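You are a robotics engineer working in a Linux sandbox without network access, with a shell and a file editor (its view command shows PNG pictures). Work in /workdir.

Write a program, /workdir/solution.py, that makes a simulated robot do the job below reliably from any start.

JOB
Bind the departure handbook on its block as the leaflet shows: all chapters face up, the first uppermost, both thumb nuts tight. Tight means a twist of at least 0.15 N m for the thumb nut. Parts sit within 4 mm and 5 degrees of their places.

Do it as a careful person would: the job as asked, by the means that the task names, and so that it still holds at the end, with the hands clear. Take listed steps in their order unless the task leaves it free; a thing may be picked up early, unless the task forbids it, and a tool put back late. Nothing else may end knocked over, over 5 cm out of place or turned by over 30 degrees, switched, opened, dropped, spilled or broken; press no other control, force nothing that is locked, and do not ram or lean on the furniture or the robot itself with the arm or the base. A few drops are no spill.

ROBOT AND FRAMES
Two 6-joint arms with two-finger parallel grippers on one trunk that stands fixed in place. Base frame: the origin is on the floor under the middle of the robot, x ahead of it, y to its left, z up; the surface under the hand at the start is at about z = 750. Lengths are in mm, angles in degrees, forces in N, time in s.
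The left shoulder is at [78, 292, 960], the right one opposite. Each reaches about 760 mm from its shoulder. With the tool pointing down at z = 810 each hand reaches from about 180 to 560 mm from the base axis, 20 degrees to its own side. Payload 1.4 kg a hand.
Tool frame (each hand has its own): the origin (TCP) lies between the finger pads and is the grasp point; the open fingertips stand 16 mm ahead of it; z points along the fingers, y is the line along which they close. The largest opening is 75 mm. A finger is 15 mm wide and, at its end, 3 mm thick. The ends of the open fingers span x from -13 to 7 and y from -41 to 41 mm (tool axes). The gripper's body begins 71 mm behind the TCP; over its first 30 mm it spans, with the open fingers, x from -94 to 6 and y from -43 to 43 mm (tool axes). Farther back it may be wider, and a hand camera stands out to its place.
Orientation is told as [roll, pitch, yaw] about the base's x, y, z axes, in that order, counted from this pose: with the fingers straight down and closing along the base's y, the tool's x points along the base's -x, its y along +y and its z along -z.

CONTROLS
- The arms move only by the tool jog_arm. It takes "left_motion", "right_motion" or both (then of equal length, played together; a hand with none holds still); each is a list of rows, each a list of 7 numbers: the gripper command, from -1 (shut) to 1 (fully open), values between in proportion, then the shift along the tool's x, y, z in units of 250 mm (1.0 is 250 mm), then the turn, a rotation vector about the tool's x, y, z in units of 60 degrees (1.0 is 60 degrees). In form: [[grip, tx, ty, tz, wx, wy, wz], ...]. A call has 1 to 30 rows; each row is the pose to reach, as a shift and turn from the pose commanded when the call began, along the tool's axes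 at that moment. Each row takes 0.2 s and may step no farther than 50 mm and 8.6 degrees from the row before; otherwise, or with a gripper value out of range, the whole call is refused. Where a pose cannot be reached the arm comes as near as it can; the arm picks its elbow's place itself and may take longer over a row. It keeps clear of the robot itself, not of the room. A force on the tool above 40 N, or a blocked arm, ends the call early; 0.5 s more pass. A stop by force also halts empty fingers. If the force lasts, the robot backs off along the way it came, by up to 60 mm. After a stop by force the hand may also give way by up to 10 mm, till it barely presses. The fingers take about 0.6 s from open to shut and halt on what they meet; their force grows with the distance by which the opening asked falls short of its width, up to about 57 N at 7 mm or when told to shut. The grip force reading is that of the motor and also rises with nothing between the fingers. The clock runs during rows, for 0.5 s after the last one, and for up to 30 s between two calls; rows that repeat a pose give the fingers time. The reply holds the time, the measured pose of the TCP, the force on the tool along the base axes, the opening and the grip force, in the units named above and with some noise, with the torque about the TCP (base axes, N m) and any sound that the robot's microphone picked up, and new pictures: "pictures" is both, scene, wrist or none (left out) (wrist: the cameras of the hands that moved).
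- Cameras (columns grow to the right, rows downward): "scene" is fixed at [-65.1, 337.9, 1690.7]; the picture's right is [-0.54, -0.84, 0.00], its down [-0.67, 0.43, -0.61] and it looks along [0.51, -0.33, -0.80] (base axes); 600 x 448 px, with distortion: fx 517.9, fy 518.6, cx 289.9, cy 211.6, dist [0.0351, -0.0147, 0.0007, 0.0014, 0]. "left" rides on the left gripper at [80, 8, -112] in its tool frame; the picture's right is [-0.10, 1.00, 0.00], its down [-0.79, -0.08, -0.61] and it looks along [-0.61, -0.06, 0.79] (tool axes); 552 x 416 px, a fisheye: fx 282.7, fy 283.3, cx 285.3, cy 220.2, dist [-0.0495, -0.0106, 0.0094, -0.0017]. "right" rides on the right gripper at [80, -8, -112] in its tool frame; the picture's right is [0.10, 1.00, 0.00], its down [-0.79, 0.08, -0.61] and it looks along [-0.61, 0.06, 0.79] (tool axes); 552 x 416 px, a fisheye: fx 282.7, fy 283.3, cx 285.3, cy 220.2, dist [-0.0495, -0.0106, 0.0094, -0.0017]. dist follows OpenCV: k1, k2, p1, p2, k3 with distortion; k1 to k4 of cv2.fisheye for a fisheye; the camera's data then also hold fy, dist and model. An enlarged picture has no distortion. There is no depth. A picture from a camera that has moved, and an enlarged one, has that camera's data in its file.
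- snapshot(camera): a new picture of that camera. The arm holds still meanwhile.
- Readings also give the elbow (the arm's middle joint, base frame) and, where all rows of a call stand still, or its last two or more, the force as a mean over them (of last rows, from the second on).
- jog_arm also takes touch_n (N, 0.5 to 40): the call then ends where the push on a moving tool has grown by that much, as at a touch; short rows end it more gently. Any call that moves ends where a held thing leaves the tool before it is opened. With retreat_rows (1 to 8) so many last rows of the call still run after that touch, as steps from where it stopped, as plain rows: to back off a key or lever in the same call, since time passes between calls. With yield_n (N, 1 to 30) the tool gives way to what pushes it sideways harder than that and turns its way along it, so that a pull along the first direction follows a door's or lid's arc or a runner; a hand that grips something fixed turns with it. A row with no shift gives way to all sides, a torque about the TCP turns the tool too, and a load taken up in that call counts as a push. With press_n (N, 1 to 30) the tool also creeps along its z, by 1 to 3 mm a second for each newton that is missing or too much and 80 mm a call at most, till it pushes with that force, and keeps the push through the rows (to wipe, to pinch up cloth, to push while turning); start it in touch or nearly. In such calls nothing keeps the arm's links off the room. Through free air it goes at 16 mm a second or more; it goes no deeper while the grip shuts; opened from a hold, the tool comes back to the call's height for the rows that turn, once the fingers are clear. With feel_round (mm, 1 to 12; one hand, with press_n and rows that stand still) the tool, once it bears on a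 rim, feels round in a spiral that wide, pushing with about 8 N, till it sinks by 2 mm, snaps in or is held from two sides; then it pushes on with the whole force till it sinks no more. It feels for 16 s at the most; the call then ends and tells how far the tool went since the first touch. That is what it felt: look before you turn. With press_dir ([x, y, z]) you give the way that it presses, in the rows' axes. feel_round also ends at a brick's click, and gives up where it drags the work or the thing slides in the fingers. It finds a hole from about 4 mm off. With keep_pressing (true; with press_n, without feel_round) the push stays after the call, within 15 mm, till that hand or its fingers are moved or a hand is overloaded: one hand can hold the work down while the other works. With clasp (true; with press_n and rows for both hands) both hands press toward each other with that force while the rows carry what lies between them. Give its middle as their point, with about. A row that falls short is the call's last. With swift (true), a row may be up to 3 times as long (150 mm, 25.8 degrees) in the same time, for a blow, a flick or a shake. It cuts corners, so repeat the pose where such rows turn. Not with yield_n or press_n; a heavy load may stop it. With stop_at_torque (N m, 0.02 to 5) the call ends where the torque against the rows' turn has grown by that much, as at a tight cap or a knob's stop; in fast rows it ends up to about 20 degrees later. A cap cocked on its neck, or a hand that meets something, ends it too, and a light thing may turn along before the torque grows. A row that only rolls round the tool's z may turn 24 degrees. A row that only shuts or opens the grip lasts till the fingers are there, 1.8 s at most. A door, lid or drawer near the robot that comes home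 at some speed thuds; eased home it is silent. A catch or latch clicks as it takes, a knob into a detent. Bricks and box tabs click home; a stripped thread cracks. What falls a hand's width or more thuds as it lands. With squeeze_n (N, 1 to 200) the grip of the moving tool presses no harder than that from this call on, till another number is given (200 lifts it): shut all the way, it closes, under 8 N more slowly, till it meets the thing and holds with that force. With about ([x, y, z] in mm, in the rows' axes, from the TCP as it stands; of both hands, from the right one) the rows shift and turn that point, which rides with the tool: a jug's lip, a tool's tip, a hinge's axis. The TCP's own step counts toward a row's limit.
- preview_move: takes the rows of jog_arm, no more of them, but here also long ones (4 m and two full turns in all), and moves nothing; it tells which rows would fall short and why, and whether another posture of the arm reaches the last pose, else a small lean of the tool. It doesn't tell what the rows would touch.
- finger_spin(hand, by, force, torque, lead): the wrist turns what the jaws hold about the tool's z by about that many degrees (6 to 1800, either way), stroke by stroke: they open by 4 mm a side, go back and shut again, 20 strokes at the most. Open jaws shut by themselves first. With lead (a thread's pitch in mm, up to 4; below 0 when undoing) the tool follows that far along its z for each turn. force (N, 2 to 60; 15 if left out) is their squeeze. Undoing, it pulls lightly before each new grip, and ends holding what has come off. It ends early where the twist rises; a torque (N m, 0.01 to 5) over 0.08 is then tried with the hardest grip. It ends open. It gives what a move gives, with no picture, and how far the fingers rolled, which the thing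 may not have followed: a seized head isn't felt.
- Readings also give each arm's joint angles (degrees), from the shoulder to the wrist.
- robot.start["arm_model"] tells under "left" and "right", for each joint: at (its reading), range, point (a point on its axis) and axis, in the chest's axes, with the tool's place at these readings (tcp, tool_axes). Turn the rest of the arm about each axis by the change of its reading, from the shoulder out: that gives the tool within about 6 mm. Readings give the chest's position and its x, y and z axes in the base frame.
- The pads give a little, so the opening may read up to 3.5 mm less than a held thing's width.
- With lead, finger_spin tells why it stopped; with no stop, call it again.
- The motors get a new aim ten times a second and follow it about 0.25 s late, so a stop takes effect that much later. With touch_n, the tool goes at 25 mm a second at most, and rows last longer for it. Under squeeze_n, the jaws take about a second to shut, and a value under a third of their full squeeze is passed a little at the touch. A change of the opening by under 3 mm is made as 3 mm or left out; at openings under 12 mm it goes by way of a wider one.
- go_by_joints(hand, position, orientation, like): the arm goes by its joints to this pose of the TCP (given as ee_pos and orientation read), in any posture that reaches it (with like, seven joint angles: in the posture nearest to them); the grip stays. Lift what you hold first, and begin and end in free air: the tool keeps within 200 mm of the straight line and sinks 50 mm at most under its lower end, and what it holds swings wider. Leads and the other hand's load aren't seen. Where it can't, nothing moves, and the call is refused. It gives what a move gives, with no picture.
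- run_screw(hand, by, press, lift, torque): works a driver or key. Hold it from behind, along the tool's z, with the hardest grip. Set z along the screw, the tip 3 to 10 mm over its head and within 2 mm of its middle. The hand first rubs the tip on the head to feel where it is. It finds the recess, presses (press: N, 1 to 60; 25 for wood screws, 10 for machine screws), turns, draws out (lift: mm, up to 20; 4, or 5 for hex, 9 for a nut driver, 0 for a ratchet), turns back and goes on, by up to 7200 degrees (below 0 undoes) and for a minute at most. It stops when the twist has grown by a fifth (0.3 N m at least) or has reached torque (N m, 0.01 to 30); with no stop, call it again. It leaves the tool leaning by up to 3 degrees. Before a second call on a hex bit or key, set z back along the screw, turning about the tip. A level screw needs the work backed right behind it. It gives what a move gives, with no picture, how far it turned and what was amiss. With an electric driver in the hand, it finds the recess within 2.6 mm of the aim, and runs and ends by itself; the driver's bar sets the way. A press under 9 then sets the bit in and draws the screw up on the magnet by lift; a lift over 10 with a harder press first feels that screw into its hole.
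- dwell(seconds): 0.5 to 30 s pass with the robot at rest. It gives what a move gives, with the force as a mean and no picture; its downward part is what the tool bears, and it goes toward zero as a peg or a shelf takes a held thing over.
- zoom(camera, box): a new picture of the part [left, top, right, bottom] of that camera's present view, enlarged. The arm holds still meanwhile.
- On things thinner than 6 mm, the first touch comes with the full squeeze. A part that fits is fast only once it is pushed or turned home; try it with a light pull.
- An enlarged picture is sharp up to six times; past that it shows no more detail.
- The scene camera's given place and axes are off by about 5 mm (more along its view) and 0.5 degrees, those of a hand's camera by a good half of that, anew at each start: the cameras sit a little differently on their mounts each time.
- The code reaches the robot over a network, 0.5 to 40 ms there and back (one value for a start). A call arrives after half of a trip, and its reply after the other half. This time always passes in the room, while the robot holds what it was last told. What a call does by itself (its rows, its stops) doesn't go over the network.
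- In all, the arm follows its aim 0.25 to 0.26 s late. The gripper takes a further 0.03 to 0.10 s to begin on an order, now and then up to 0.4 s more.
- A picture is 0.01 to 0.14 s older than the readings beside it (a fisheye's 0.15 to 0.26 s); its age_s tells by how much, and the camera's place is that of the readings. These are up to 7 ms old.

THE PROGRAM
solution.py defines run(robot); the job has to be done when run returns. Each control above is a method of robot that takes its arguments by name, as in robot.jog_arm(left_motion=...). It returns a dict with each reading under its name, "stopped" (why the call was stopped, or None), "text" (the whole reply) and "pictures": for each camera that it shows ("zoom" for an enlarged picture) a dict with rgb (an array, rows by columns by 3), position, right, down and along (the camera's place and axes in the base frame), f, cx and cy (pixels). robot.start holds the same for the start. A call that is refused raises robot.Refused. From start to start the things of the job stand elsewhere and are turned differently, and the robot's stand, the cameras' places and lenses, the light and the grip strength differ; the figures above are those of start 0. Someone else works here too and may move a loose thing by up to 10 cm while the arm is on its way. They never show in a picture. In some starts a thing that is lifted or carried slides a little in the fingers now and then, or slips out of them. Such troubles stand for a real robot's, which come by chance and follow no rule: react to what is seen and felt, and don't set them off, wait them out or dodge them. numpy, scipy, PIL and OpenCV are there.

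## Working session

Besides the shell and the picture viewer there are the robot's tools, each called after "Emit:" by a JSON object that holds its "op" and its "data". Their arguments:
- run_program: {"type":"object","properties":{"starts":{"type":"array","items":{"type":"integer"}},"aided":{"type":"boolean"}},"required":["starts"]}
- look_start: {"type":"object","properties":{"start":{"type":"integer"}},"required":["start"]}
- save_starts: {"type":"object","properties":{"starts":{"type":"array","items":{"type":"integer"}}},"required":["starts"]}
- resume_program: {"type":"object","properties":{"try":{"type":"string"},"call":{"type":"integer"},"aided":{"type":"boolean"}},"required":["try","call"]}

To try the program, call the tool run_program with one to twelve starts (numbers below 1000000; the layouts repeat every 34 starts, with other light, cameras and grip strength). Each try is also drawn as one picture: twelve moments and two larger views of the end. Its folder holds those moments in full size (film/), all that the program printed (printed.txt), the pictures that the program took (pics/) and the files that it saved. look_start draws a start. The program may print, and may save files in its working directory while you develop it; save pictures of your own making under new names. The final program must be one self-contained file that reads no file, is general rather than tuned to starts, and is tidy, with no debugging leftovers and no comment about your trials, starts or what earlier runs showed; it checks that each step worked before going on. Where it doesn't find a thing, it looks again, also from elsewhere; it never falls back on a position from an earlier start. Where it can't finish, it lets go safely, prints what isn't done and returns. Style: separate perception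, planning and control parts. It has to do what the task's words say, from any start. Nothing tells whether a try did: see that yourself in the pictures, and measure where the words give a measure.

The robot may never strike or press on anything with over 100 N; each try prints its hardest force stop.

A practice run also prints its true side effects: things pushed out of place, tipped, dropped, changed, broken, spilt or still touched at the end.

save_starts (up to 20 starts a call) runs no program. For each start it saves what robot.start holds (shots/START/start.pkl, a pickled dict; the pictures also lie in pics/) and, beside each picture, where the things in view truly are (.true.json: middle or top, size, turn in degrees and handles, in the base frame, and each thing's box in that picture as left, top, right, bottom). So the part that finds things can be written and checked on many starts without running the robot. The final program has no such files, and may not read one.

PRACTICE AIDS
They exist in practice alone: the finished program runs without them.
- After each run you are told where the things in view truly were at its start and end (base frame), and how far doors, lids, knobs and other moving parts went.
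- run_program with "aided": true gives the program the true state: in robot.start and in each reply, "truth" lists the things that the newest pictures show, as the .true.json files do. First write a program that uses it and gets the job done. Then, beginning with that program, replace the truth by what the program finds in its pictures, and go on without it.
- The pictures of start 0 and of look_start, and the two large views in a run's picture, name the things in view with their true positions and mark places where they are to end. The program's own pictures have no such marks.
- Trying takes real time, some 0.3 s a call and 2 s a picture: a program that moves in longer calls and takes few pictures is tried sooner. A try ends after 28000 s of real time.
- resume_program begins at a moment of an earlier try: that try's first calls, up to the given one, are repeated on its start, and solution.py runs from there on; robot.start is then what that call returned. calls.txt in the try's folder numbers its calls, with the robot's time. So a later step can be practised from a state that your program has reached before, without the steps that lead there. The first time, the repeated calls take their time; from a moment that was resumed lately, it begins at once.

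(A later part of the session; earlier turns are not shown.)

```bash
cd /workdir && cat src/12_things.py src/14_fasteners.py
```

```text
# ======================================================================================
# Perception: the things of the job
# ======================================================================================

TABLE = 750.0

# The sheets in the leaflet's order, from the bottom up, with the place of the tab along the
# fore-edge. A sheet's frame lies in its middle: x runs up the page, y to the spine and z out of
# its face.
Sheet = collections.namedtuple("Sheet", "name colour thickness tab")
SHEETS = [
    Sheet("daily life chapter", "pink", 4.0, -87),
    Sheet("enrolment chapter", "purple", 4.0, -58),
    Sheet("insurance chapter", "teal", 4.0, -29),
    Sheet("bank chapter", "green", 4.0, 0),
    Sheet("housing chapter", "yellow", 4.0, 29),
    Sheet("flight chapter", "orange", 4.0, 58),
    Sheet("visa chapter", "red", 4.0, 87),
    Sheet("front cover", "navy", 3.0, None),
]
FRONT = SHEETS[-1]
STACK = sum(sheet.thickness for sheet in SHEETS)
HALF_LENGTH, HALF_WIDTH = 105.0, 74.0
HOLES = np.array([[-40.0, 62.0, 0.0], [40.0, 62.0, 0.0]])
HOLE_RADIUS = 3.5
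SHEET_WEIGHT = 1.1
PAGE_CORNER = (29.0, 51.0)    # where the white page meets the coloured header and spine band

# The book's frame lies in the middle of the back cover's upper face, with a sheet's axes.
BOOK_LEVEL = 813.0
POST_HEIGHT, POST_RADIUS = 46.0, 2.5
TIPS = HOLES + POST_HEIGHT * Z

# The sorter's frame lies in the middle of the standing sheets' upper edges, with x along them.
SORTER_LEVEL, WALL_HEIGHT = 904.0, 51.0
SLOTS = np.arange(-105, 106, 30)


def tipped(stance, shift, lean):
    """The pose of a sheet that stood upright in the sorter, with its foot shifted, and leaning."""
    foot = stance.p - HALF_WIDTH * Z
    return Pose(foot + shift, turn(lean, 0, 0)) @ stance.shifted(-foot)


def place_of(sheet):
    """Where a sheet belongs, in the book's frame."""
    below = sum(other.thickness for other in SHEETS[:SHEETS.index(sheet)])
    return Pose((below + sheet.thickness / 2) * Z)


def sheet_boxes(sheet):
    half = np.array([HALF_LENGTH, HALF_WIDTH, sheet.thickness / 2])
    boxes = [np.array([-half, half])]
    if sheet.tab is not None:
        boxes.append(np.array([[sheet.tab - 13, -85, -1.5], [sheet.tab + 13, -HALF_WIDTH, 1.5]]))
    return boxes


def sorter_boxes(stances):
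    """The sorter's walls, its base and the sheets in it, as (frame, low, high)."""
    sheets = [(pose, low + 0.3, high - 0.3) for sheet, pose in stances.items()
              for low, high in sheet_boxes(sheet)]
    return sheets + [(Pose(), (-82, -125, -160), (82, 125, WALL_HEIGHT - 2 * HALF_WIDTH)),
                     (Pose(), (-115, -125, -160), (115, 125, -146))]


def outline_model(sheet, eye):
    edges = Edges()
    for low, high in sheet_boxes(sheet):
        edges.outline(low, high, eye, sheet.colour)
    return edges


def sorter_model(stances):
    """The outlines of the sheets that stand in the sorter."""
    solids = [Solid(frame @ box_corners(*box)) for frame, *box in sorter_boxes(stances)]

    def model(eye):
        edges = Edges()
        edges.solids = solids
        for sheet, pose in stances.items():
            edges.include(outline_model(sheet, pose.inv @ eye), pose)
        return edges

    return model


def edge_pattern(sheet, y=0.0):
    """The upper edge of a standing sheet."""
    edge = patch((-100, y), (100, y))
    beside = np.vstack([edge + 9 * Y, edge - 9 * Y, edge[:8] - 38 * X, edge[-8:] + 38 * X])
    return [(edge, sheet.colour, 1.0), (beside, sheet.colour, -0.7)]


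def read_slots(view, sheets, row):
    """Tells by their colours how sheets stand in the slots of a row that is roughly known.

    Returns their poses in the sorter's frame, and how much is seen of the one that is least seen.
    """
    ys = np.arange(-180, 181)
    shares = [[view.share(row @ patch((-100, y), (100, y)), sheet.colour) for y in ys]
              for sheet in sheets]
    shares, options = cv2.dilate(np.array(shares), np.ones((1, 15))), []
    for middle in sorted(range(-74, 75, 2), key=abs):
        table = shares[:, middle + SLOTS - ys[0]]
        pairs = linear_sum_assignment(table, maximize=True)
        options.append(((SLOTS[pairs[1]], table[pairs].min()), table[pairs].sum()))
    slots, least = best_of(options)[0]
    stances = [Pose([0, y, -HALF_WIDTH], turn(-90, 0, 0)) for y in slots]
    return dict(zip(sheets, stances)), least


def find_sorter(view, sheets, near, extent=(260, 300)):
    """The sorter's pose, how well it is borne out, and how these sheets stand in it."""
    search = partial(search_plane, view, frame=Pose([*near, SORTER_LEVEL]), extent=extent,
                     yaws=range(-36, 37, 3))
    edges = [search(edge_pattern(sheet))[0][0] for sheet in sheets]
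    *middle, yaw = np.median([(*edge.p, edge.yaw) for edge in edges], axis=0)
    stances, least = read_slots(view, sheets, Pose(middle, turn(0, 0, yaw)))
    pattern = [part for sheet in sheets for part in edge_pattern(sheet, stances[sheet].p[1])]
    model, spread = sorter_model(stances), (20, 15, 12, 3, 3, 4)
    sorter, support = best_of(fit_edges(view, model, guess, (24, 16, 10, 6, 3), spread)
                              for guess, _ in search(pattern, count=3))
    return sorter, support * (least > 0.25), stances


def find_stance(view, sheet, sorter, stances):
    """How a sheet stands in its slot or, after a fall, leans on the slot's walls or beside them."""
    def fit(guess, spread):
        model = partial(outline_model, sheet)
        return fit_edges(view, model, sorter @ guess, (24, 16, 10, 6, 3), spread)

    others = {other: pose for other, pose in stances.items() if other is not sheet}
    view = view.behind((sorter @ frame, *box) for frame, *box in sorter_boxes(others))
    upright = stances[sheet]
    seen, support = fit(upright, (2, 1, 2, 1.5, 1, 0.3))
    if support < 0.7:
        guesses = [tipped(upright, WALL_HEIGHT * Z, lean) for lean in range(-54, 55, 12)]
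        guesses += [tipped(upright, y * Y, lean) for y in (-15, 15) for lean in (-8, 8)]
        fallen = best_of(fit(guess, (10, 4, 6, 6, 4, 2)) for guess in guesses)
        if fallen[1] > max(0.55, support + 0.15):
            seen, support = fallen
    return sorter.inv @ seen, support


def cover_model(eye):
    """The back cover with the dark gap around it."""
    edges, corner = Edges(), np.array([HALF_LENGTH + 0.7, HALF_WIDTH + 0.7, 0.01])
    edges.outline(-corner, corner, eye, "navy")
    return edges


def find_book(view, tops, near, extent=(260, 300)):
    """The book on its block, by one of the sheets that may lie on top; None is the back cover."""
    findings = []
    for top in tops:
        model, place = (face_model(top), place_of(top)) if top else (cover_model, Pose())
        pattern, frame = face_pattern(top or FRONT), Pose([*near[:2], BOOK_LEVEL]) @ place
        guess, _ = search_plane(view, pattern, frame, extent, range(-40, 41, 5))[0]
        seen, support = fit_edges(view, model, guess, (24, 14, 8, 4, 3), (15, 15, 12, 3, 3, 4))
        findings.append((seen @ place.inv, support))
    return best_of(findings)


def face_pattern(sheet):
    around = patch((-119, -88), (119, 88), 3)
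    x, y = around[:, 0], around[:, 1]
    inside = (np.abs(x) < HALF_LENGTH) & (np.abs(y) < HALF_WIDTH)
    if sheet.tab is None:
        return [(around[inside], sheet.colour, 1.0), (around[~inside], sheet.colour, -0.7)]
    header, band = x > PAGE_CORNER[0], y > PAGE_CORNER[1]
    parts = [(inside & header, 1.0), (inside & band, 0.7), (inside & ~header & ~band, -0.7),
             (~inside, -1.0)]
    return [(around[part], sheet.colour, weight) for part, weight in parts]


def face_model(sheet):
    """The edges of a sheet that lies face up: outline, page and holes."""
    half, colour = sheet.thickness / 2, sheet.colour

    def model(eye):
        edges = Edges()
        edges.outline(*sheet_boxes(sheet)[0], eye, colour, 4.0)
        if sheet.tab is not None:
            edges.keep((edges.rows[:, 0, :2] > np.add(PAGE_CORNER, 1.5)).any(1))
            corner = (*PAGE_CORNER, half)
            edges.line(corner, (-HALF_LENGTH, PAGE_CORNER[1], half), Y, colour)
            edges.line(corner, (PAGE_CORNER[0], -HALF_WIDTH, half), X, colour)
        for hole in HOLES:
            near = np.degrees(np.arctan2(*(eye - hole)[1::-1]))
            edges.arc(hole + half * Z, HOLE_RADIUS, near + np.arange(-80, 81, 20), 1, colour)
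        return edges

    return model


def find_face(view, sheet, guess):
    """A sheet that is held face up, near a guessed pose or, failing that, farther around it."""
    model, pattern, spread = face_model(sheet), face_pattern(sheet), (10, 10, 10, 4, 4, 3)
    found = fit_edges(view, model, guess, (12, 7, 4, 3), spread)
    for extent, yaws, levels in ((30, range(-12, 13, 3), range(-18, 19, 9)),
                                 (80, range(-30, 31, 3), range(-50, 31, 10))):
        if found[1] > 0.8:
            break
        places = [search_plane(view, pattern, guess.shifted(level * Z), (extent, extent), yaws)[0]
                  for level in levels]
        places.sort(key=lambda place: -place[1])
        found = best_of([found] + [fit_edges(view, model, place, (18, 12, 7, 4, 3), spread)
                                   for place, _ in places[:3]])
    return found


def find_tip(view, frame, tip, extent=4.0):
    """Where the tip of a post is that is expected near a point of a level frame."""
    shifts = patch((-extent, -extent), (extent, extent), 0.15)
    away = unit((tip - frame.inv @ view.pose.p) * (1, 1, 0))
    normals = np.array([turn(0, 0, a) @ away for a in [*range(-90, 91, 10)] + [-90, 90] * 7])
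    axis = tip - np.outer(np.r_[[1] * 19, np.repeat(np.arange(2.0, 9), 2)], Z)
    inside, outside = (view.colours(frame @ (shifts[:, None] + axis + radius * normals))
                       for radius in (POST_RADIUS - 0.3, POST_RADIUS + 0.45))
    change = np.linalg.norm(inside - outside, axis=2)
    greyer = tone(outside)[1] - tone(inside)[1]
    score = (change / (change + 25) + greyer).mean(1)
    return tip + shifts[score.argmax()], score.max()


def find_posts(view, book, by_span=True):
    """The book's pose by the two tips, seen close up; their span may give the distance."""
    tips, scores = zip(*(find_tip(view, book, tip) for tip in TIPS))
    span, middle = tips[1] - tips[0], np.mean(tips, 0)
    farther = np.ptp(TIPS[:, 0]) / np.linalg.norm(span) - 1
    if by_span:
        middle += farther * (middle - book.inv @ view.pose.p)
    seen = Pose(middle, turn_onto(X, span)) @ Pose(-TIPS.mean(0))
    return book @ seen, min(scores) * (abs(farther) < 0.035)


# The outline of a finger as its camera sees it, from its inner face (tool axes).
FINGER = np.array([[-41.7, 1.7, -25], [-7.1, 0, 14.3], [5.9, 0, 14.3], [5.9, 2.7, 14.3],
                   [5.8, 7.5, -12.3], [5.6, 19.2, -40]])


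def find_fingers(view, tool, width):
    edges = Edges()
    for side in (-1, 1):
        corners = (FINGER + Y * width / 2) * [1, side, 1]
        inwards = [side * Y, side * Y, -Z, -side * Y, -side * Y]
        for a, b, inward in zip(corners, corners[1:], inwards):
            edges.line(a, b, inward, "black", 2.0 if inward[1] else 0.8)
    return fit_edges(view, lambda eye: edges, tool, (16, 10, 6, 4), (3, 3, 3, 0.3, 0.3, 0.3))


def white_balance(view):
    """The gains that make the table's top grey."""
    points = patch((220, -500), (620, 560), 10, TABLE)
    rgb = view.at(view.project(points[view.sees(points)]))
    plain = rgb[(np.ptp(rgb, axis=1) < 0.3 * rgb.max(1)) & (rgb.mean(1) > 80)]
    return plain.mean() / np.median(plain, axis=0) if len(plain) > 50 else np.ones(3)


class Camera:
    """A hand's camera, with its colour cast and its true place on the gripper."""

    def __init__(self, robot, arm):
        self.robot, self.arm = robot, arm
        self.mount, self.balance, self.calibrated = Pose(), np.ones(3), False
        self.picture = robot.start["pictures"][arm.hand]
        self.place = arm.pose.inv @ self._view(self.picture).pose
        self.last = self._view(self.picture)

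    def _view(self, picture):
        correction = self.arm.pose @ self.mount @ self.arm.reading.inv
        return View(picture, correction, self.balance, self.arm.solids())

    def look(self):
        self.picture = self.robot.snapshot(camera=self.arm.hand)["pictures"][self.arm.hand]
        self.last = self._view(self.picture)
        keep(self.last) #DBG
        return self.last

    def close_up(self, points, margin=12):
        """An enlarged picture around points of the last view."""
        pixels = self.last.project(points)
        size = np.array(self.last.rgb.shape[1::-1])
        low = np.clip(pixels.min(0) - margin, 0, size - 2 * margin)
        high = np.clip(pixels.max(0) + margin, 2 * margin, size)
        reply = self.robot.zoom(camera=self.arm.hand, box=[int(v) for v in (*low, *high)])
        keep(self._view(reply["pictures"]["zoom"])) #DBG
        return self._view(reply["pictures"]["zoom"])

    def calibrate(self):
        """Takes the colour cast from the table and the mount's error from the open fingers."""
        self.balance = self.balance * white_balance(self.look())
        view = self._view(self.picture)
        view.solids = []
        seen, support = find_fingers(view, self.arm.pose, self.arm.width)
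        if support > 0.6:
            self.mount, self.calibrated = seen.inv @ self.arm.pose @ self.mount, True
        dbg("calibrate", self.arm.hand, self.balance, ps(self.mount), support) #DBG
        self.last = self._view(self.picture)
        return self.last


def front_model(eye):
    """The front cover's outline and the band printed across it."""
    edges, face = Edges(), FRONT.thickness / 2
    edges.outline(*sheet_boxes(FRONT)[0], eye, "navy", 4.0)
    for x, side, colour in ((-57.6, 1, "yellow"), (-45.6, -1, "yellow"), (-34.9, -1, "red")):
        edges.line((x, -72, face), (x, 50, face), side * X, colour)
    edges.line((-57, 51.5, face), (-46, 51.5, face), -Y, "yellow", 2.0)
    edges.line((-45, 51.5, face), (-35, 51.5, face), -Y, "red", 2.0)
    return edges


def find_front(view, guess):
    """The front cover, which lies level near a guessed pose."""
    spread = (8, 8, 6, 1.2, 1.2, 2)
    found = fit_edges(view, front_model, guess, (16, 9, 5, 3), spread)
    if found[1] > 0.75:
        return found
    guess, _ = search_plane(view, face_pattern(FRONT), guess, (120, 120), range(-30, 31, 4))[0]
    return best_of([found, fit_edges(view, front_model, guess, (24, 16, 9, 5, 3), spread)])


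# The board's frame lies in the middle of its top, the strip's in its middle; x runs along them.
BOARD_HALF, BOARD_LEVEL = np.array([100.0, 55.0]), 758.0
STRIP_HALF = np.array([95.0, 9.0, 2.0])
STRIP_ON_RAILS = np.array([0.0, -25.0, 14.0])
STRIP_SEAT = Pose([0, 62, STACK + STRIP_HALF[2]])
NUT_RADIUS, NUT_HEIGHT, NUT_WALL = 12.35, 14.0, 13.2
NUT_SEAT = STACK + 2 * STRIP_HALF[2] + NUT_HEIGHT / 2


def board_model(eye):
    edges = Edges()
    edges.outline((*-BOARD_HALF, TABLE - BOARD_LEVEL), (*BOARD_HALF, 0), eye, "wood")
    return edges


def find_board(view, near, extent=(220, 220)):
    around = patch(-BOARD_HALF - 15, BOARD_HALF + 15, 3)
    inside = (np.abs(around[:, :2]) < BOARD_HALF).all(1)
    pattern = [(around[inside], "wood", 1.0), (around[~inside], "wood", -0.8)]
    frame = Pose([*near[:2], BOARD_LEVEL])
    guess, _ = search_plane(view, pattern, frame, extent, range(-85, 91, 5), 4)[0]
    return fit_edges(view, board_model, guess, (16, 10, 6, 3), (10, 10, 6, 0.7, 0.7, 4))


def strip_model(eye):
    edges = Edges()
    for side in (-1, 1):
        edges.line(STRIP_HALF * (-1, side, 1), STRIP_HALF * (1, side, 1), -side * Y, "grey", 4.0)
    for hole in HOLES * X:
        near = np.degrees(np.arctan2(*(eye - hole)[1::-1]))
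        edges.arc(hole + STRIP_HALF * Z, HOLE_RADIUS, near + np.arange(-60, 61, 15), 1, "grey")
    return edges


def find_strip(view, guess, extent=(24, 24), yaws=range(-6, 7, 2)):
    """The strip near a guessed pose, by its grey face with the two holes."""
    around = patch(-STRIP_HALF[:2] - 6, STRIP_HALF[:2] + 6, 1.0)
    inside = (np.abs(around) <= STRIP_HALF).all(1)
    hole = np.hypot(np.abs(around[:, 0]) - HOLES[1, 0], around[:, 1]) < HOLE_RADIUS
    pattern = [(around[inside & ~hole], "grey", 1.0), (around[~inside], "grey", -0.8),
               (around[hole], "grey", -0.3)]
    face = Pose(STRIP_HALF * Z)
    moved = search_plane(view, pattern, guess @ face, extent, yaws, 1.5)[0][0] @ face.inv
    return best_of(fit_edges(view, strip_model, start, (16, 10, 6, 3), (4, 4, 3, 0.5, 1.5, 2))
                   for start in (moved, guess))


def find_strip_on_rails(view, board):
    """The strip on the rails along either side of the board."""
    places = [board @ Pose(STRIP_ON_RAILS * (1, side, 1)) for side in (1, -1)]
    return best_of(find_strip(view, place, (24, 24), range(-15, 16, 3)) for place in places)


def nut_model(eye):
    """A nut's silhouette and the near rim of its top. It mirrors the room, so any colour counts."""
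    edges, top = Edges(), np.sign(eye[2]) * NUT_WALL / 2 * Z
    near = np.degrees(np.arctan2(eye[1], eye[0]))
    flank = np.degrees(np.arccos(min(1, NUT_RADIUS / np.hypot(eye[0], eye[1] + 1e-6))))
    angles = np.arange(-176.25, 180, 7.5)
    edges.arc(top, NUT_RADIUS, near + angles, -1, "any")
    edges.arc(-top, NUT_RADIUS, near + angles[np.abs(angles) < flank - 10], -1, "any")
    if np.hypot(eye[0], eye[1]) > 0.7 * abs(eye[2]):
        for side in (-1, 1):
            outward = turn(0, 0, near + side * flank) @ X
            edges.line(NUT_RADIUS * outward - top, NUT_RADIUS * outward + top, -outward, "any", 2.0)
    return edges


def spot_nuts(view, frame, extent):
    """Round brass spots in a frame's plane."""
    around = patch((-22, -22), (22, 22), 2)
    radius = np.linalg.norm(around, axis=1)
    pattern = [(around[radius < NUT_RADIUS], "brass", 1.0),
               (around[(radius > NUT_RADIUS + 3) & (radius < 22)], "brass", -1.0)]
    spots = search_plane(view, pattern, frame, extent, [0], 2, 4)
    dbg("spots", [(spot.p.round(), round(score, 2)) for spot, score in spots]) #DBG
    return [spot for spot, score in spots if score > 0.35]


BORE = [] #DBG
def shows_bore(view, face):
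    """Whether a face of a nut is the flat one with the dark bore, and not the dome."""
    ring = np.array([turn(0, 0, a) @ X for a in range(0, 360, 20)])
    middles = patch((-2, -2), (2, 2), 0.4)[:, None]
    bore, *around = (tone(view.colours(face @ (middles + radius * ring)))[2]
                     for radius in (1.8, 3.7, 5.5, 7, 8.5))
    BORE.append(np.median(around[0] - bore - np.ptp(around, axis=0), axis=1).max()) #DBG
    return np.median(around[0] - bore - np.ptp(around, axis=0), axis=1).max() > 0.3


def find_nut(view, guess, spread):
    """A nut seen close up, with z toward its dome. A pose unlike the guess has to fit better."""
    ray, spread = unit(guess.p - view.pose.p), (spread,) * 3 + (15, 15, 1)
    tilts = [turn(0, 0, a) @ turn(35, 0, 0) for a in range(0, 360, 60)]
    tilts += [turn(0, 0, a) @ turn(90, 0, 0) for a in range(0, 180, 30)]
    nut, support = guess, 0.0
    shifts = (0 * Z, -5 * Z, 10 * ray, -10 * ray)
    for shift, R in itertools.product(shifts, [guess.R, np.eye(3)] + tilts):
        fit = fit_edges(view, nut_model, Pose(guess.p + shift, R), (36, 24, 14, 8, 5), spread)
        if fit[1] > support + 0.05:
            nut, support = fit
        if support > 0.9:
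            break
    over = Pose(R=turn(180, 0, 0))
    nut = nut @ over if nut.axis @ ray > 0 else nut
    if nut.axis @ ray > -0.25:
        return nut @ over if nut.axis @ guess.axis < 0 else nut, support
    return nut @ over if shows_bore(view, nut @ Pose(NUT_HEIGHT / 2 * Z)) else nut, support
```

```bash
cd /workdir && cat src/20_planning.py src/22_planning.py src/30_control.py
```

```text
# ======================================================================================
# Planning
# ======================================================================================

SIDEWAYS = np.array([40, 50, 100, -60, 70, 85.0])    # the right arm's posture with a level sheet


def first_within_reach(arm, poses, near=None, room=3.0):
    """The joint angles for the first pose that the arm reaches with room to spare."""
    for pose in poses:
        q, miss = arm.solve(pose, near)
        if miss < 1 and arm.chain.room(q) > room:
            return q
    raise Trouble(f"the {arm.hand} arm does not reach far enough")


def plan_view(camera, target, offset, R):
    """A camera's place relative to a target, leaning back toward the robot as far as it must."""
    poses = (Pose(target, turn(0, -lean, 0)) @ Pose(offset, R) @ Pose(-camera.place.p)
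             for lean in (0, 5, 10, 15, -5, 20, -10, 25, 30, -15, 35, 40))
    return first_within_reach(camera.arm, poses, camera.arm.chain.home)


def plan_slot_view(camera, sorter, stance, aside):
    """Where the right camera looks along a standing sheet."""
    return plan_view(camera, sorter @ (stance.p * Y), sorter.R @ (-185, aside, 150),
                     sorter.R @ turn(0, -24, 0) @ TOOL_DOWN)


def plan_rise(arm, level=990.0):
    """The pose straight above the tool's, as near to a level as the arm reaches."""
    for rise in np.arange(level - arm.pose.p[2], 0, -15):
        if arm.solve(arm.pose.shifted(rise * Z))[1] < 0.1:
            return arm.pose.shifted(rise * Z)
    return arm.pose


def plan_rest(arm):
    """High up in front of its shoulder, clear of the work and of the other arm."""
    outward = 25 * np.sign(arm.chain.points[0][1])
    return np.array([outward, 5, 90, 80, 90, outward])


def plan_station(camera, book):
    """Where the left camera watches the posts, with the whole sheet above the fingers in view."""
    return plan_view(camera, book @ (0, 62, POST_HEIGHT), book.R @ (0, 48, 216),
                     book.R @ turn(-33, 0, 0) @ turn(0, 0, 90) @ TOOL_DOWN)


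def sheet_over_posts(book, sheet, height, pitch=8.0):
    """A held sheet whose holes' lower rims are at a height over the tips of the posts.

    It goes on spine first, which keeps the wrist and the lower finger high.
    """
    pitch = np.interp(height, (-15, 0), (max(pitch, 12), pitch))
    return (book @ Pose([0, 62, POST_HEIGHT + height], turn(-pitch, 0, 0))
            @ Pose([0, -62, sheet.thickness / 2]))


def release_height(sheet):
    return place_of(sheet).p[2] + 5 - POST_HEIGHT


def way_out(tool, book):
    """Draws the fingers back from a threaded sheet; the wrist swings up past the sorter."""
    stages = (((-12, -6, -2), 10, 6), ((-14, -28, 2), 21, 12), ((-14, -48, 14), 30, 15))
    return [Pose(tool.p + book.R @ shift, turn(-pitch, 0, 0) @ turn(0, 0, -yaw) @ tool.R)
            for shift, pitch, yaw in stages]


def forearm_clearance(arm, q, sorter, standing):
    """The gap between the forearm and the sheets that stand in the sorter."""
    if not standing:
        return 999.0
    _, points, axes = arm.chain.links(q)
    wrist = points[4] + axes[4] * ((points[5] - points[4]) @ axes[4])
    centres = sorter.inv @ np.vstack([np.linspace(points[2], points[3], 5), wrist])
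    high = np.array([HALF_LENGTH, max(stance.p[1] for stance in standing) + 3, 6])
    gaps = np.linalg.norm(centres - np.clip(centres, (-HALF_LENGTH, -108, -150), high), axis=1)
    return float((gaps - (58, 42, 36, 40, 47, 40)).min())


def plan_sheet_grasp(arm, sheet, book, sorter, stances):
    """The tool's pose on a sheet's fore-edge, slanted so that the forearm passes the sorter."""
    book, standing = Pose(book.p), [stances[other] for other in stances if other is not sheet]
    highest, lowest = (sheet_over_posts(book, sheet, z) for z in (0, release_height(sheet)))
    options = []
    for slant, along in itertools.product(range(30, 56, 5), (10, 0, -10)):
        grasp = Pose([along, -62, 0], turn(0, 0, -slant) @ turn(90, 0, 0) @ TOOL_DOWN)
        tools = [highest @ grasp, lowest @ grasp, *way_out(lowest @ grasp, book)]
        joints, misses = zip(*(arm.chain.solve(tool, SIDEWAYS) for tool in tools))
        room = min(arm.chain.room(q) for q in joints) - max(misses)
        gap = min(forearm_clearance(arm, q, sorter, standing) for q in joints)
        score = min(gap, 35) + 8 * min(room, 3.5) - 0.25 * abs(along) - 0.3 * abs(slant - 40)
        options.append((grasp, score))
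    return best_of(options)[0]


TRAVEL_LEVEL = 912.0
WELL_BENT = 40.0    # an elbow that is straighter follows its aim badly
NUT_IN_HAND = np.array([-1.0, 0.0, 11.0])
NUT_HOVER, NUT_OPENING, NUT_WIDTHS = 30.0, 40.0, (21.0, 27.0)
HEAD = [] #DBG


def pointing_down(position, yaw):
    return Pose(position, turn(0, 0, yaw) @ TOOL_DOWN)


def heading(tool):
    return Pose(R=tool.R @ TOOL_DOWN).yaw


def wrist_range(arm, position):
    """The least and the greatest heading of a tool that points down."""
    out = position - arm.chain.points[0]
    bearing = np.degrees(np.arctan2(out[1], out[0]))
    return bearing - 115, bearing + 115


def leaning(arm, pose, most=32.0, room=0.5):
    """The joint angles for a pose; the tool leans outward as little as keeps the elbow bent."""
    axis = np.cross(unit((pose.p - arm.chain.points[0]) * (1, 1, 0)), Z)
    near = np.r_[0, 30, 90, 50, 90, np.clip(heading(pose), -100, 100)]
    found, low, high, lean = None, 0.0, most, 0.0
    while high - low > 0.3:
        leant = Pose(pose @ NUT_IN_HAND, turn(*(axis * lean)) @ pose.R) @ Pose(-NUT_IN_HAND)
        q, miss = arm.solve(leant, near)
        reached = miss < 1 and arm.chain.room(q) > room
        found = q if reached else found
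        low, high = (low, lean) if reached and q[ELBOW] > WELL_BENT else (lean, high)
        lean = (low + high) / 2
    if found is None:
        raise Trouble(f"the {arm.hand} arm does not reach {pose.p.round()}")
    return found


def plan_travel(arm, goal):
    """Joint angles up, across and down to a pose of the tool; a near one is reached directly."""
    def column(pose):
        rise = max(0.0, TRAVEL_LEVEL - pose.p[2])
        return [leaning(arm, pose.shifted(z * Z)) for z in np.linspace(0, rise, int(rise / 40) + 2)]

    shift, rotation = arm.pose.way_to(goal)
    if np.hypot(*shift[:2]) < 12 and abs(shift[2]) < 40 and np.linalg.norm(rotation) < 40:
        return [leaning(arm, goal)]
    return column(arm.pose)[1:] + column(goal)[::-1]


def plan_strip_grasp(arm, strip):
    """The tool's pose across the strip's middle, leaning along it as far as the reach demands."""
    for lean in range(8, 33, 4):
        grasp = Pose([0, 0, 10], turn(0, -lean, 0) @ TOOL_DOWN)
        q, miss = arm.solve((strip @ grasp).shifted((10, 0, 40)))
        if miss < 1 and arm.chain.room(q) > 3 and q[ELBOW] > WELL_BENT:
            return grasp
    raise Trouble("the clamping strip lies out of reach")


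def post_boxes(book):
    """The posts with room for their nuts, as (frame, low, high)."""
    return [(book, hole + (-13, -13, STACK), hole + (13, 13, STACK + 19)) for hole in HOLES]


def book_boxes(book):
    """The block, the full stack and the posts."""
    return [(book, (-114, -85, TABLE - BOOK_LEVEL), (114, 82, 0)),
            (book, (-HALF_LENGTH, -85, 0), (HALF_LENGTH, HALF_WIDTH, STACK + 4)), *post_boxes(book)]


def far_side(book):
    """The space behind the block, where the leaflet and other things stand."""
    return book, (150, -900, -100), (900, 900, 40)


def board_boxes(board):
    rails = [(board, (x - 4, -45, 0), (x + 4, -5, 12)) for x in (-64, 64)]
    return rails + [(board, (*-BOARD_HALF, -50), (*BOARD_HALF, 0))]


def hand_clearance(tool, boxes):
    """Sums the gaps between the hand and each box, up to 10 mm; an overlap counts threefold."""
    parts = hand_parts(NUT_OPENING) + [box_corners((62, -12, -140), (105, 28, -100))]
    points = tool @ np.vstack([np.linspace(a, b, 8) for corners in parts
                               for a, b in itertools.combinations(corners, 2)])
    total = 0.0
    for frame, low, high in boxes:
        local = frame.inv @ points
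        gap = np.maximum(low - local, local - high).max(1).min()
        total += min(10.0, gap, 3 * gap + 8)
    return total


def attitudes(arm, point, tilt, pitches):
    """How the tool may stand over a nut. It pitches for one that is tilted too far to fall flat."""
    pitches, count = (pitches, 25) if tilt > 50 else ((0,), 41)
    yaws = np.linspace(*wrist_range(arm, point), count)[1:-1]
    for yaw, pitch in itertools.product(yaws, pitches):
        pose = pointing_down(point + 20 * Z, yaw) @ Pose(R=turn(0, pitch, 0))
        with contextlib.suppress(Trouble):
            yield arm.pose_at(leaning(arm, pose, 3 if pitch else 32, room=6)).R


def around_nut(nut, R):
    """The tool's pose that grips a nut: high if it leans on something, deep if it is on edge."""
    rise = np.interp(tilt_of(nut), (9, 11, 50, 70), (0, 3.5, 3.5, -3)) + 0.1 * tilt_of(Pose(R=R))
    return Pose(nut.p + rise * Z, R) @ Pose(-NUT_IN_HAND)


def awkwardness(tool):
    return 0.4 * min(tilt_of(tool), 20) + 0.01 * abs(heading(tool) - 50)


def plan_nut_grip(camera, nut, boxes):
    """The tool's axes for gripping a nut: from above its dome, clear of the boxes and in view."""
    solids = [Solid(frame @ box_corners(*box)) for frame, *box in boxes]
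    around, options = nut.p + patch((-16, -16), (16, 16), z=3), []
    for R in attitudes(camera.arm, nut.p, angle_between(nut.axis, Z), (0, 33)):
        tool = around_nut(nut, R)
        eye = tool @ camera.place.p + NUT_HOVER * Z
        hidden = np.any([solid.hides(eye, around) for solid in solids], 0).mean()
        askew = abs(angle_between(R[:, 1], nut.axis) - 90)
        off_dome = angle_between(nut.axis, -tool.axis)
        faults = 1.5 * max(askew - 5, 0) + 15 * hidden + 0.4 * max(off_dome, 40) + awkwardness(tool)
        options.append((R, hand_clearance(tool, boxes) - faults))
        HEAD.append((round(options[-1][1], 1), round(heading(tool)), round(tilt_of(tool)), round(hand_clearance(tool, boxes), 1), round(askew), round(hidden, 2))) #DBG
    if not options:
        raise Trouble("a thumb nut lies out of reach")
    return best_of(options)[0]


def plan_set_down(arm, spot, held, boxes):
    """The tool's pose that holds a nut just over a spot, as nearly dome up as it can."""
    options = []
    for R in attitudes(arm, spot, angle_between(held.axis, -Z), (0, 33, -42)):
        tilt = angle_between(R @ held.axis, Z)
        depth = np.abs(turn(tilt, 0, 0) @ Z) @ (0, NUT_RADIUS, NUT_HEIGHT / 2)
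        gap = 1.5 + 0.03 * tilt_of(Pose(R=R))
        tool = Pose(spot + (depth + gap) * Z, R) @ Pose(-held.p * (1, 0, 1))
        options.append((tool, hand_clearance(tool, boxes) - max(tilt, 40) - awkwardness(tool)))
    if not options:
        raise Trouble("there is no spot within reach to set the thumb nut down")
    return best_of(options)[0]


def plan_stroke(arm, position, most):
    """Joint angles that turn the tool clockwise on the spot, as far as it need not lean by more."""
    least, greatest = wrist_range(arm, position)
    stroke = []
    for yaw in np.linspace(greatest, least, 21):
        tool = pointing_down(position, yaw) @ Pose(-NUT_IN_HAND * X)
        try:
            stroke.append(leaning(arm, tool, most, room=3))
        except Trouble:
            break
    if len(stroke) < 3:
        raise Trouble("a post stands too far off to turn a nut on it")
    return stroke[:-1:2] + stroke[-1:]


def plan_back_stroke(arm, stroke):
    """The way back from a stroke, lifted so that the fingertips pass over the nut and the strip."""
    back = [arm.q, arm.q] + [q for q in stroke[:0:-1] if q[ROLL] > arm.q[ROLL] + 5] + stroke[:1]
    return [leaning(arm, arm.pose_at(q).shifted(18 * Z)) for q in back]


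# ======================================================================================
# Control
# ======================================================================================

class Trouble(Exception):
    """A step did not work."""


class Resisted(Trouble):
    """A turn has met the torque at which it was to stop."""


class Arm:
    """One arm, driven joint by joint, with its aims set ahead for friction and sag."""

    STIFFNESS = np.array([80, 80, 80, 10, 10, 10.0])        # N m / rad
    FRICTION = np.array([0.35, 1.45, 1.0, 1.3, 0.85, 0.7])   # lag of a sliding joint
    SHORTEST = np.array([0.25, 0.4, 0.4, 0.4, 0.3, 0.3])     # jump of a joint that breaks free
    SCATTER = np.array([0.08, 0.12, 0.14, 0.16, 0.12, 0.2])  # of the place where it stops
    ROUGH = np.array([0.2, 0.3, 0.35, 0.5, 0.45, 0.6])
    FINE = np.array([0.1, 0.17, 0.2, 0.25, 0.2, 0.35])
    LONGEST_ROW = np.array([48.0, 8.3])
    WIDEST = 75.0
    NO_LOAD = (0.0, np.zeros(3))

    def __init__(self, robot, hand):
        self.robot, self.hand = robot, hand
        self.chain = Chain(robot.start, hand)
        self.opening = self.WIDEST
        self.load = self.NO_LOAD
        self.slant = np.eye(3)
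        self.extra = np.zeros(6)
        self.lag = np.c_[np.zeros(6), self.FRICTION]
        self.lag_spread = np.tile(np.diag([0.3, 0.2]) ** 2, (6, 1, 1))
        self._read(robot.start)
        self.anchor()

    def _read(self, reply):
        self.reply = reply
        self.reading = tool_pose(reply, self.hand)
        self.width = reply[self.hand + "_grip_width"]
        self.force = np.array(reply[self.hand + "_wrist_force"])
        self.moment = np.array(reply[self.hand + "_moment"])
        coarse = np.array(reply[self.hand + "_joint angles"])[Chain.JOINTS]
        self.q = self.chain.solve(self.reading, coarse)[0]

    @property
    def pose(self):
        return Pose(self.reading.p, self.slant @ self.reading.R)

    @property
    def holding(self):
        return self.opening == 0 and self.width > 1.5

    def pose_at(self, q):
        reading = self.chain.pose(q)
        return Pose(reading.p, self.slant @ reading.R)

    def solids(self):
        return [Solid(self.pose @ corners) for corners in hand_parts(self.width)]

    def level(self, seen):
        """Corrects the tool's tilt by a thing known to lie level. Returns that thing's pose."""
        tilt = turn_onto(seen.axis, Z)
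        self.slant = tilt @ self.slant
        return Pose(self.reading.p, tilt) @ seen.shifted(-self.reading.p)

    def anchor(self):
        """Makes the commanded pose known, by commanding the present one absolutely."""
        self.aim = np.clip(self.q + self._rest_lead(self.q), self.chain.low + 1.5,
                           self.chain.high - 1.5)
        self.aim_pose = self.chain.pose(self.aim)
        angles = Rotation.from_matrix(self.aim_pose.R @ TOOL_DOWN).as_euler("xyz", degrees=True)
        try:
            self._read(self.robot.go_by_joints(
                hand=self.hand, position=self.aim_pose.p.tolist(), orientation=angles.tolist(),
                like=np.insert(self.aim, 2, 0.0).tolist()))
        except self.robot.Refused as e: #DBG
            print("anchor refused", e) #DBG
            self.aim, self.aim_pose = self.q, self.reading #DBG
        except self.robot.Refused:
            self.aim, self.aim_pose = self.q, self.reading

    def wait(self, seconds=0.5):
        self._read(self.robot.dwell(seconds=seconds))

    def lead_for(self, q, force, at=(0, 0, 0)):
        """How far the aims must lead the joints for a point of the tool to exert a force."""
        tool, points, axes = self.chain.links(q)
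        torque = np.cross(axes, tool @ at - points) @ np.asarray(force, float) / 1000
        return np.degrees(torque / self.STIFFNESS)

    def _rest_lead(self, q):
        weight, centre = self.load
        return self.lag[:, 0] + self.lead_for(q, weight * Z, centre)

    def aim_for(self, q, way=0.0):
        """The aim that brings the joints to q when they move the given way (-1 to 1 each)."""
        return q + self._rest_lead(q) + way * self.lag[:, 1]

    def _learn(self, way, travel=0.0):
        """Updates sag and friction (a Kalman filter) for the joints that have just slid."""
        self.lag_spread += np.diag([0.05, 0.02]) ** 2 * (1 + min(travel, 60) / 2)
        surprise = self.aim - self.aim_for(self.q, way)
        for j in np.flatnonzero(way):
            h = np.array([1.0, way[j]])
            gain = self.lag_spread[j] @ h / (h @ self.lag_spread[j] @ h + 0.12 ** 2)
            self.lag[j] += gain * np.clip(surprise[j], -0.8, 0.8)
            self.lag_spread[j] -= np.outer(gain, h @ self.lag_spread[j])
        self.lag[:, 0] = np.clip(self.lag[:, 0], -2, 2)
        self.lag[:, 1] = np.clip(self.lag[:, 1], 0.4 * self.FRICTION, 1.7 * self.FRICTION)

    def _rows(self, aims, swift):
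        """The aims within the joints' ranges, with more put in where a row would be too long."""
        rows = [self.aim]
        for aim in np.clip(aims, self.chain.low + 0.2, self.chain.high - 0.2):
            way = np.linalg.norm(self.chain.pose(rows[-1]).way_to(self.chain.pose(aim)), axis=1)
            parts = int((way / self.LONGEST_ROW / (3 if swift else 1)).max()) + 1
            rows.extend(np.linspace(rows[-1], aim, parts + 1)[1:])
        return rows[1:]

    def play(self, aims, **options):
        """Runs through joint aims, one a row."""
        aims = self._rows(aims, options.get("swift"))
        for first in range(0, len(aims), 30):
            part = aims[first:first + 30]
            poses = [self.chain.pose(aim) for aim in part]
            grip = 2 * self.opening / self.WIDEST - 1
            steps = [self.aim_pose.inv @ pose for pose in poses]
            rows = [np.r_[grip, s.p / 250, turn_of(s.R) / 60].tolist() for s in steps]
            try:
                self._read(self.robot.jog_arm(**{self.hand + "_motion": rows}, **options))
                fell_short = "out of reach" in self.reply["text"]
                why = self.reply["stopped"] or (fell_short and "out of reach")
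            except self.robot.Refused as refusal:
                why = str(refusal)
            self.aim, self.aim_pose = part[-1], poses[-1]
            odd_lines(self.reply) #DBG
            PLAYS.append((self.hand, np.array(part), self.q, len(KEPT))) #DBG
            if why:
                self.wait()
                self.load = self.load if self.holding else self.NO_LOAD
                self.anchor()
                kind = Resisted if "torque grew" in why else Trouble
                raise kind(f"the {self.hand} arm was stopped: {why}")

    def follow(self, path, learn=True, **options):
        """Moves along joint angles, one set a row, and comes to rest."""
        steps = np.diff([self.q] + list(path), axis=0)
        ways = np.clip(steps / 0.04, -1, 1)
        aims = [self.aim_for(q, 0.9 * way) for q, way in zip(path, ways)]
        travel, self.extra = np.abs(path[-1] - self.q).max(), np.zeros(6)
        self.play(aims + aims[-1:] * 2, **options)
        if learn:
            sliding = (np.abs(steps[-3:].sum(0)) > 0.5) & (np.abs(ways[-1]) == 1)
            self._learn(ways[-1] * sliding, travel)

    def swing(self, path, **options):
        """Follows long rows, with shorter ones to begin and to end."""
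        path = [self.q, *path]
        first, last = (2 * path[0] + path[1]) / 3, (path[-2] + 3 * path[-1]) / 4
        self.follow([first, *path[1:-1], last, path[-1]], swift=True, **options)

    def solve(self, pose, near=None):
        reading = Pose(pose.p, self.slant.T @ pose.R)
        return self.chain.solve(reading, self.q if near is None else near)

    def joints_for(self, pose, near=None):
        q, miss = self.solve(pose, near)
        if miss > 2:
            raise Trouble(f"the {self.hand} arm does not reach {pose.p.round()}")
        return q

    def path_through(self, goals, step, swing):
        """Rows through goals: a pose is reached in a straight line, joint angles by the joints."""
        path = [self.q]
        for goal in goals:
            start = path[-1]
            here = self.pose_at(start)
            if isinstance(goal, Pose):
                shift, rotation = here.way_to(goal)
                rows = max(np.linalg.norm(shift) / step, np.linalg.norm(rotation) / swing)
                for share in np.linspace(0, 1, int(rows) + 2)[1:]:
                    path.append(self.joints_for(here.toward(goal, share), path[-1]))
            else:
                poses = [self.chain.pose(q) for q in np.linspace(start, goal, 9)]
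                ways = np.array([a.way_to(b) for a, b in zip(poses, poses[1:])])
                rows = 8 * (np.linalg.norm(ways, axis=2) / [step, swing]).max()
                path.extend(np.linspace(start, goal, int(rows) + 2)[1:])
        return path[1:]

    def move(self, *goals, step=25.0, swing=5.0, **options):
        """Moves through goals, by at most step and swing a row, easing in and out."""
        path = [self.q] + self.path_through(goals, step, swing)
        path.insert(1, path[0] + 0.3 * (path[1] - path[0]))
        path.insert(-1, path[-1] + 0.3 * (path[-2] - path[-1]))
        self.follow(path[1:], **options)

    def nudge(self, change):
        """Slides some joints by a little, and leaves the others stuck where they are.

        A joint cannot slide by less than one jump, so for a shorter way it takes a run-up.
        One that stays stuck gets more push the next time.
        """
        before, way = self.q, np.sign(change)
        short = (way != 0) & (np.abs(change) < self.SHORTEST)
        self.extra *= self.extra * way >= 0
        end = self.aim_for(before + np.clip(change, -3, 3) + np.abs(way) * self.extra, way)
        start = self.aim_for(before - short * way * (self.SHORTEST + 0.15), -way * short)
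        run_up = [(self.aim + start) / 2] + [start] * 2 if short.any() else []
        self.play(run_up + [end + s * (start - end) for s in (0.5, 0.2, 0, 0, 0)])
        slid = (way * (self.q - before) > 0.15) | short
        self._learn(way * slid)
        self.extra = np.where(slid, 0, self.extra + 0.15 * way)

    def settle(self, goal, tolerance=ROUGH, tries=4):
        """Nudges each joint that is off its goal."""
        goal = self.joints_for(goal) if isinstance(goal, Pose) else goal
        for _ in range(tries):
            change = (goal - self.q) * (np.abs(goal - self.q) > tolerance)
            if not change.any():
                break
            self.nudge(change)

    def jacobian(self, point):
        """How a point of the tool shifts, and the tool turns, for one degree of each joint."""
        _, points, axes = self.chain.links(self.q)
        return np.hstack([np.radians(np.cross(axes, self.pose @ point - points)), axes]).T

    def trim(self, goal, point, tolerance, tries=8):
        """Brings a point of the tool to its place at a goal, with as few joints as will do.

        The tolerance is given along and about the base's axes.
        """
        subsets = np.array(list(itertools.product((0, 1), repeat=6)))[1:]
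        for _ in range(tries):
            error = np.r_[goal @ point - self.pose @ point, self.pose.way_to(goal)[1]] / tolerance
            if np.abs(error).max() < 1:
                break
            J = self.jacobian(point) / np.reshape(tolerance, (6, 1))
            changes = np.array([np.linalg.pinv(J * subset) @ error * subset for subset in subsets])
            scatter = (subsets * (self.SCATTER + 0.1 * np.abs(changes)) ** 2) @ (J ** 2).sum(0)
            aims = np.where(subsets, self.aim_for(self.q, np.sign(changes)) + changes, self.q)
            barred = np.array([self.chain.room(aim) < 0.5 for aim in aims])
            cost = ((changes @ J.T - error) ** 2).sum(1) + 0.25 * scatter + 1e3 * barred
            q0 = self.q #DBG
            self.nudge(changes[cost.argmin()])
            dbg("   trim", (error * tolerance).round(1), changes[cost.argmin()], self.q - q0, level=2) #DBG

    def relax(self):
        """Takes the strain off the joints, so that none of them creeps."""
        self.play([self.aim_for(self.q)] * 2)

    def set_opening(self, opening, **options):
        self.opening, self.load = opening, self.NO_LOAD
        self.play([self.aim_for(self.q)] * 4, **options)
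```

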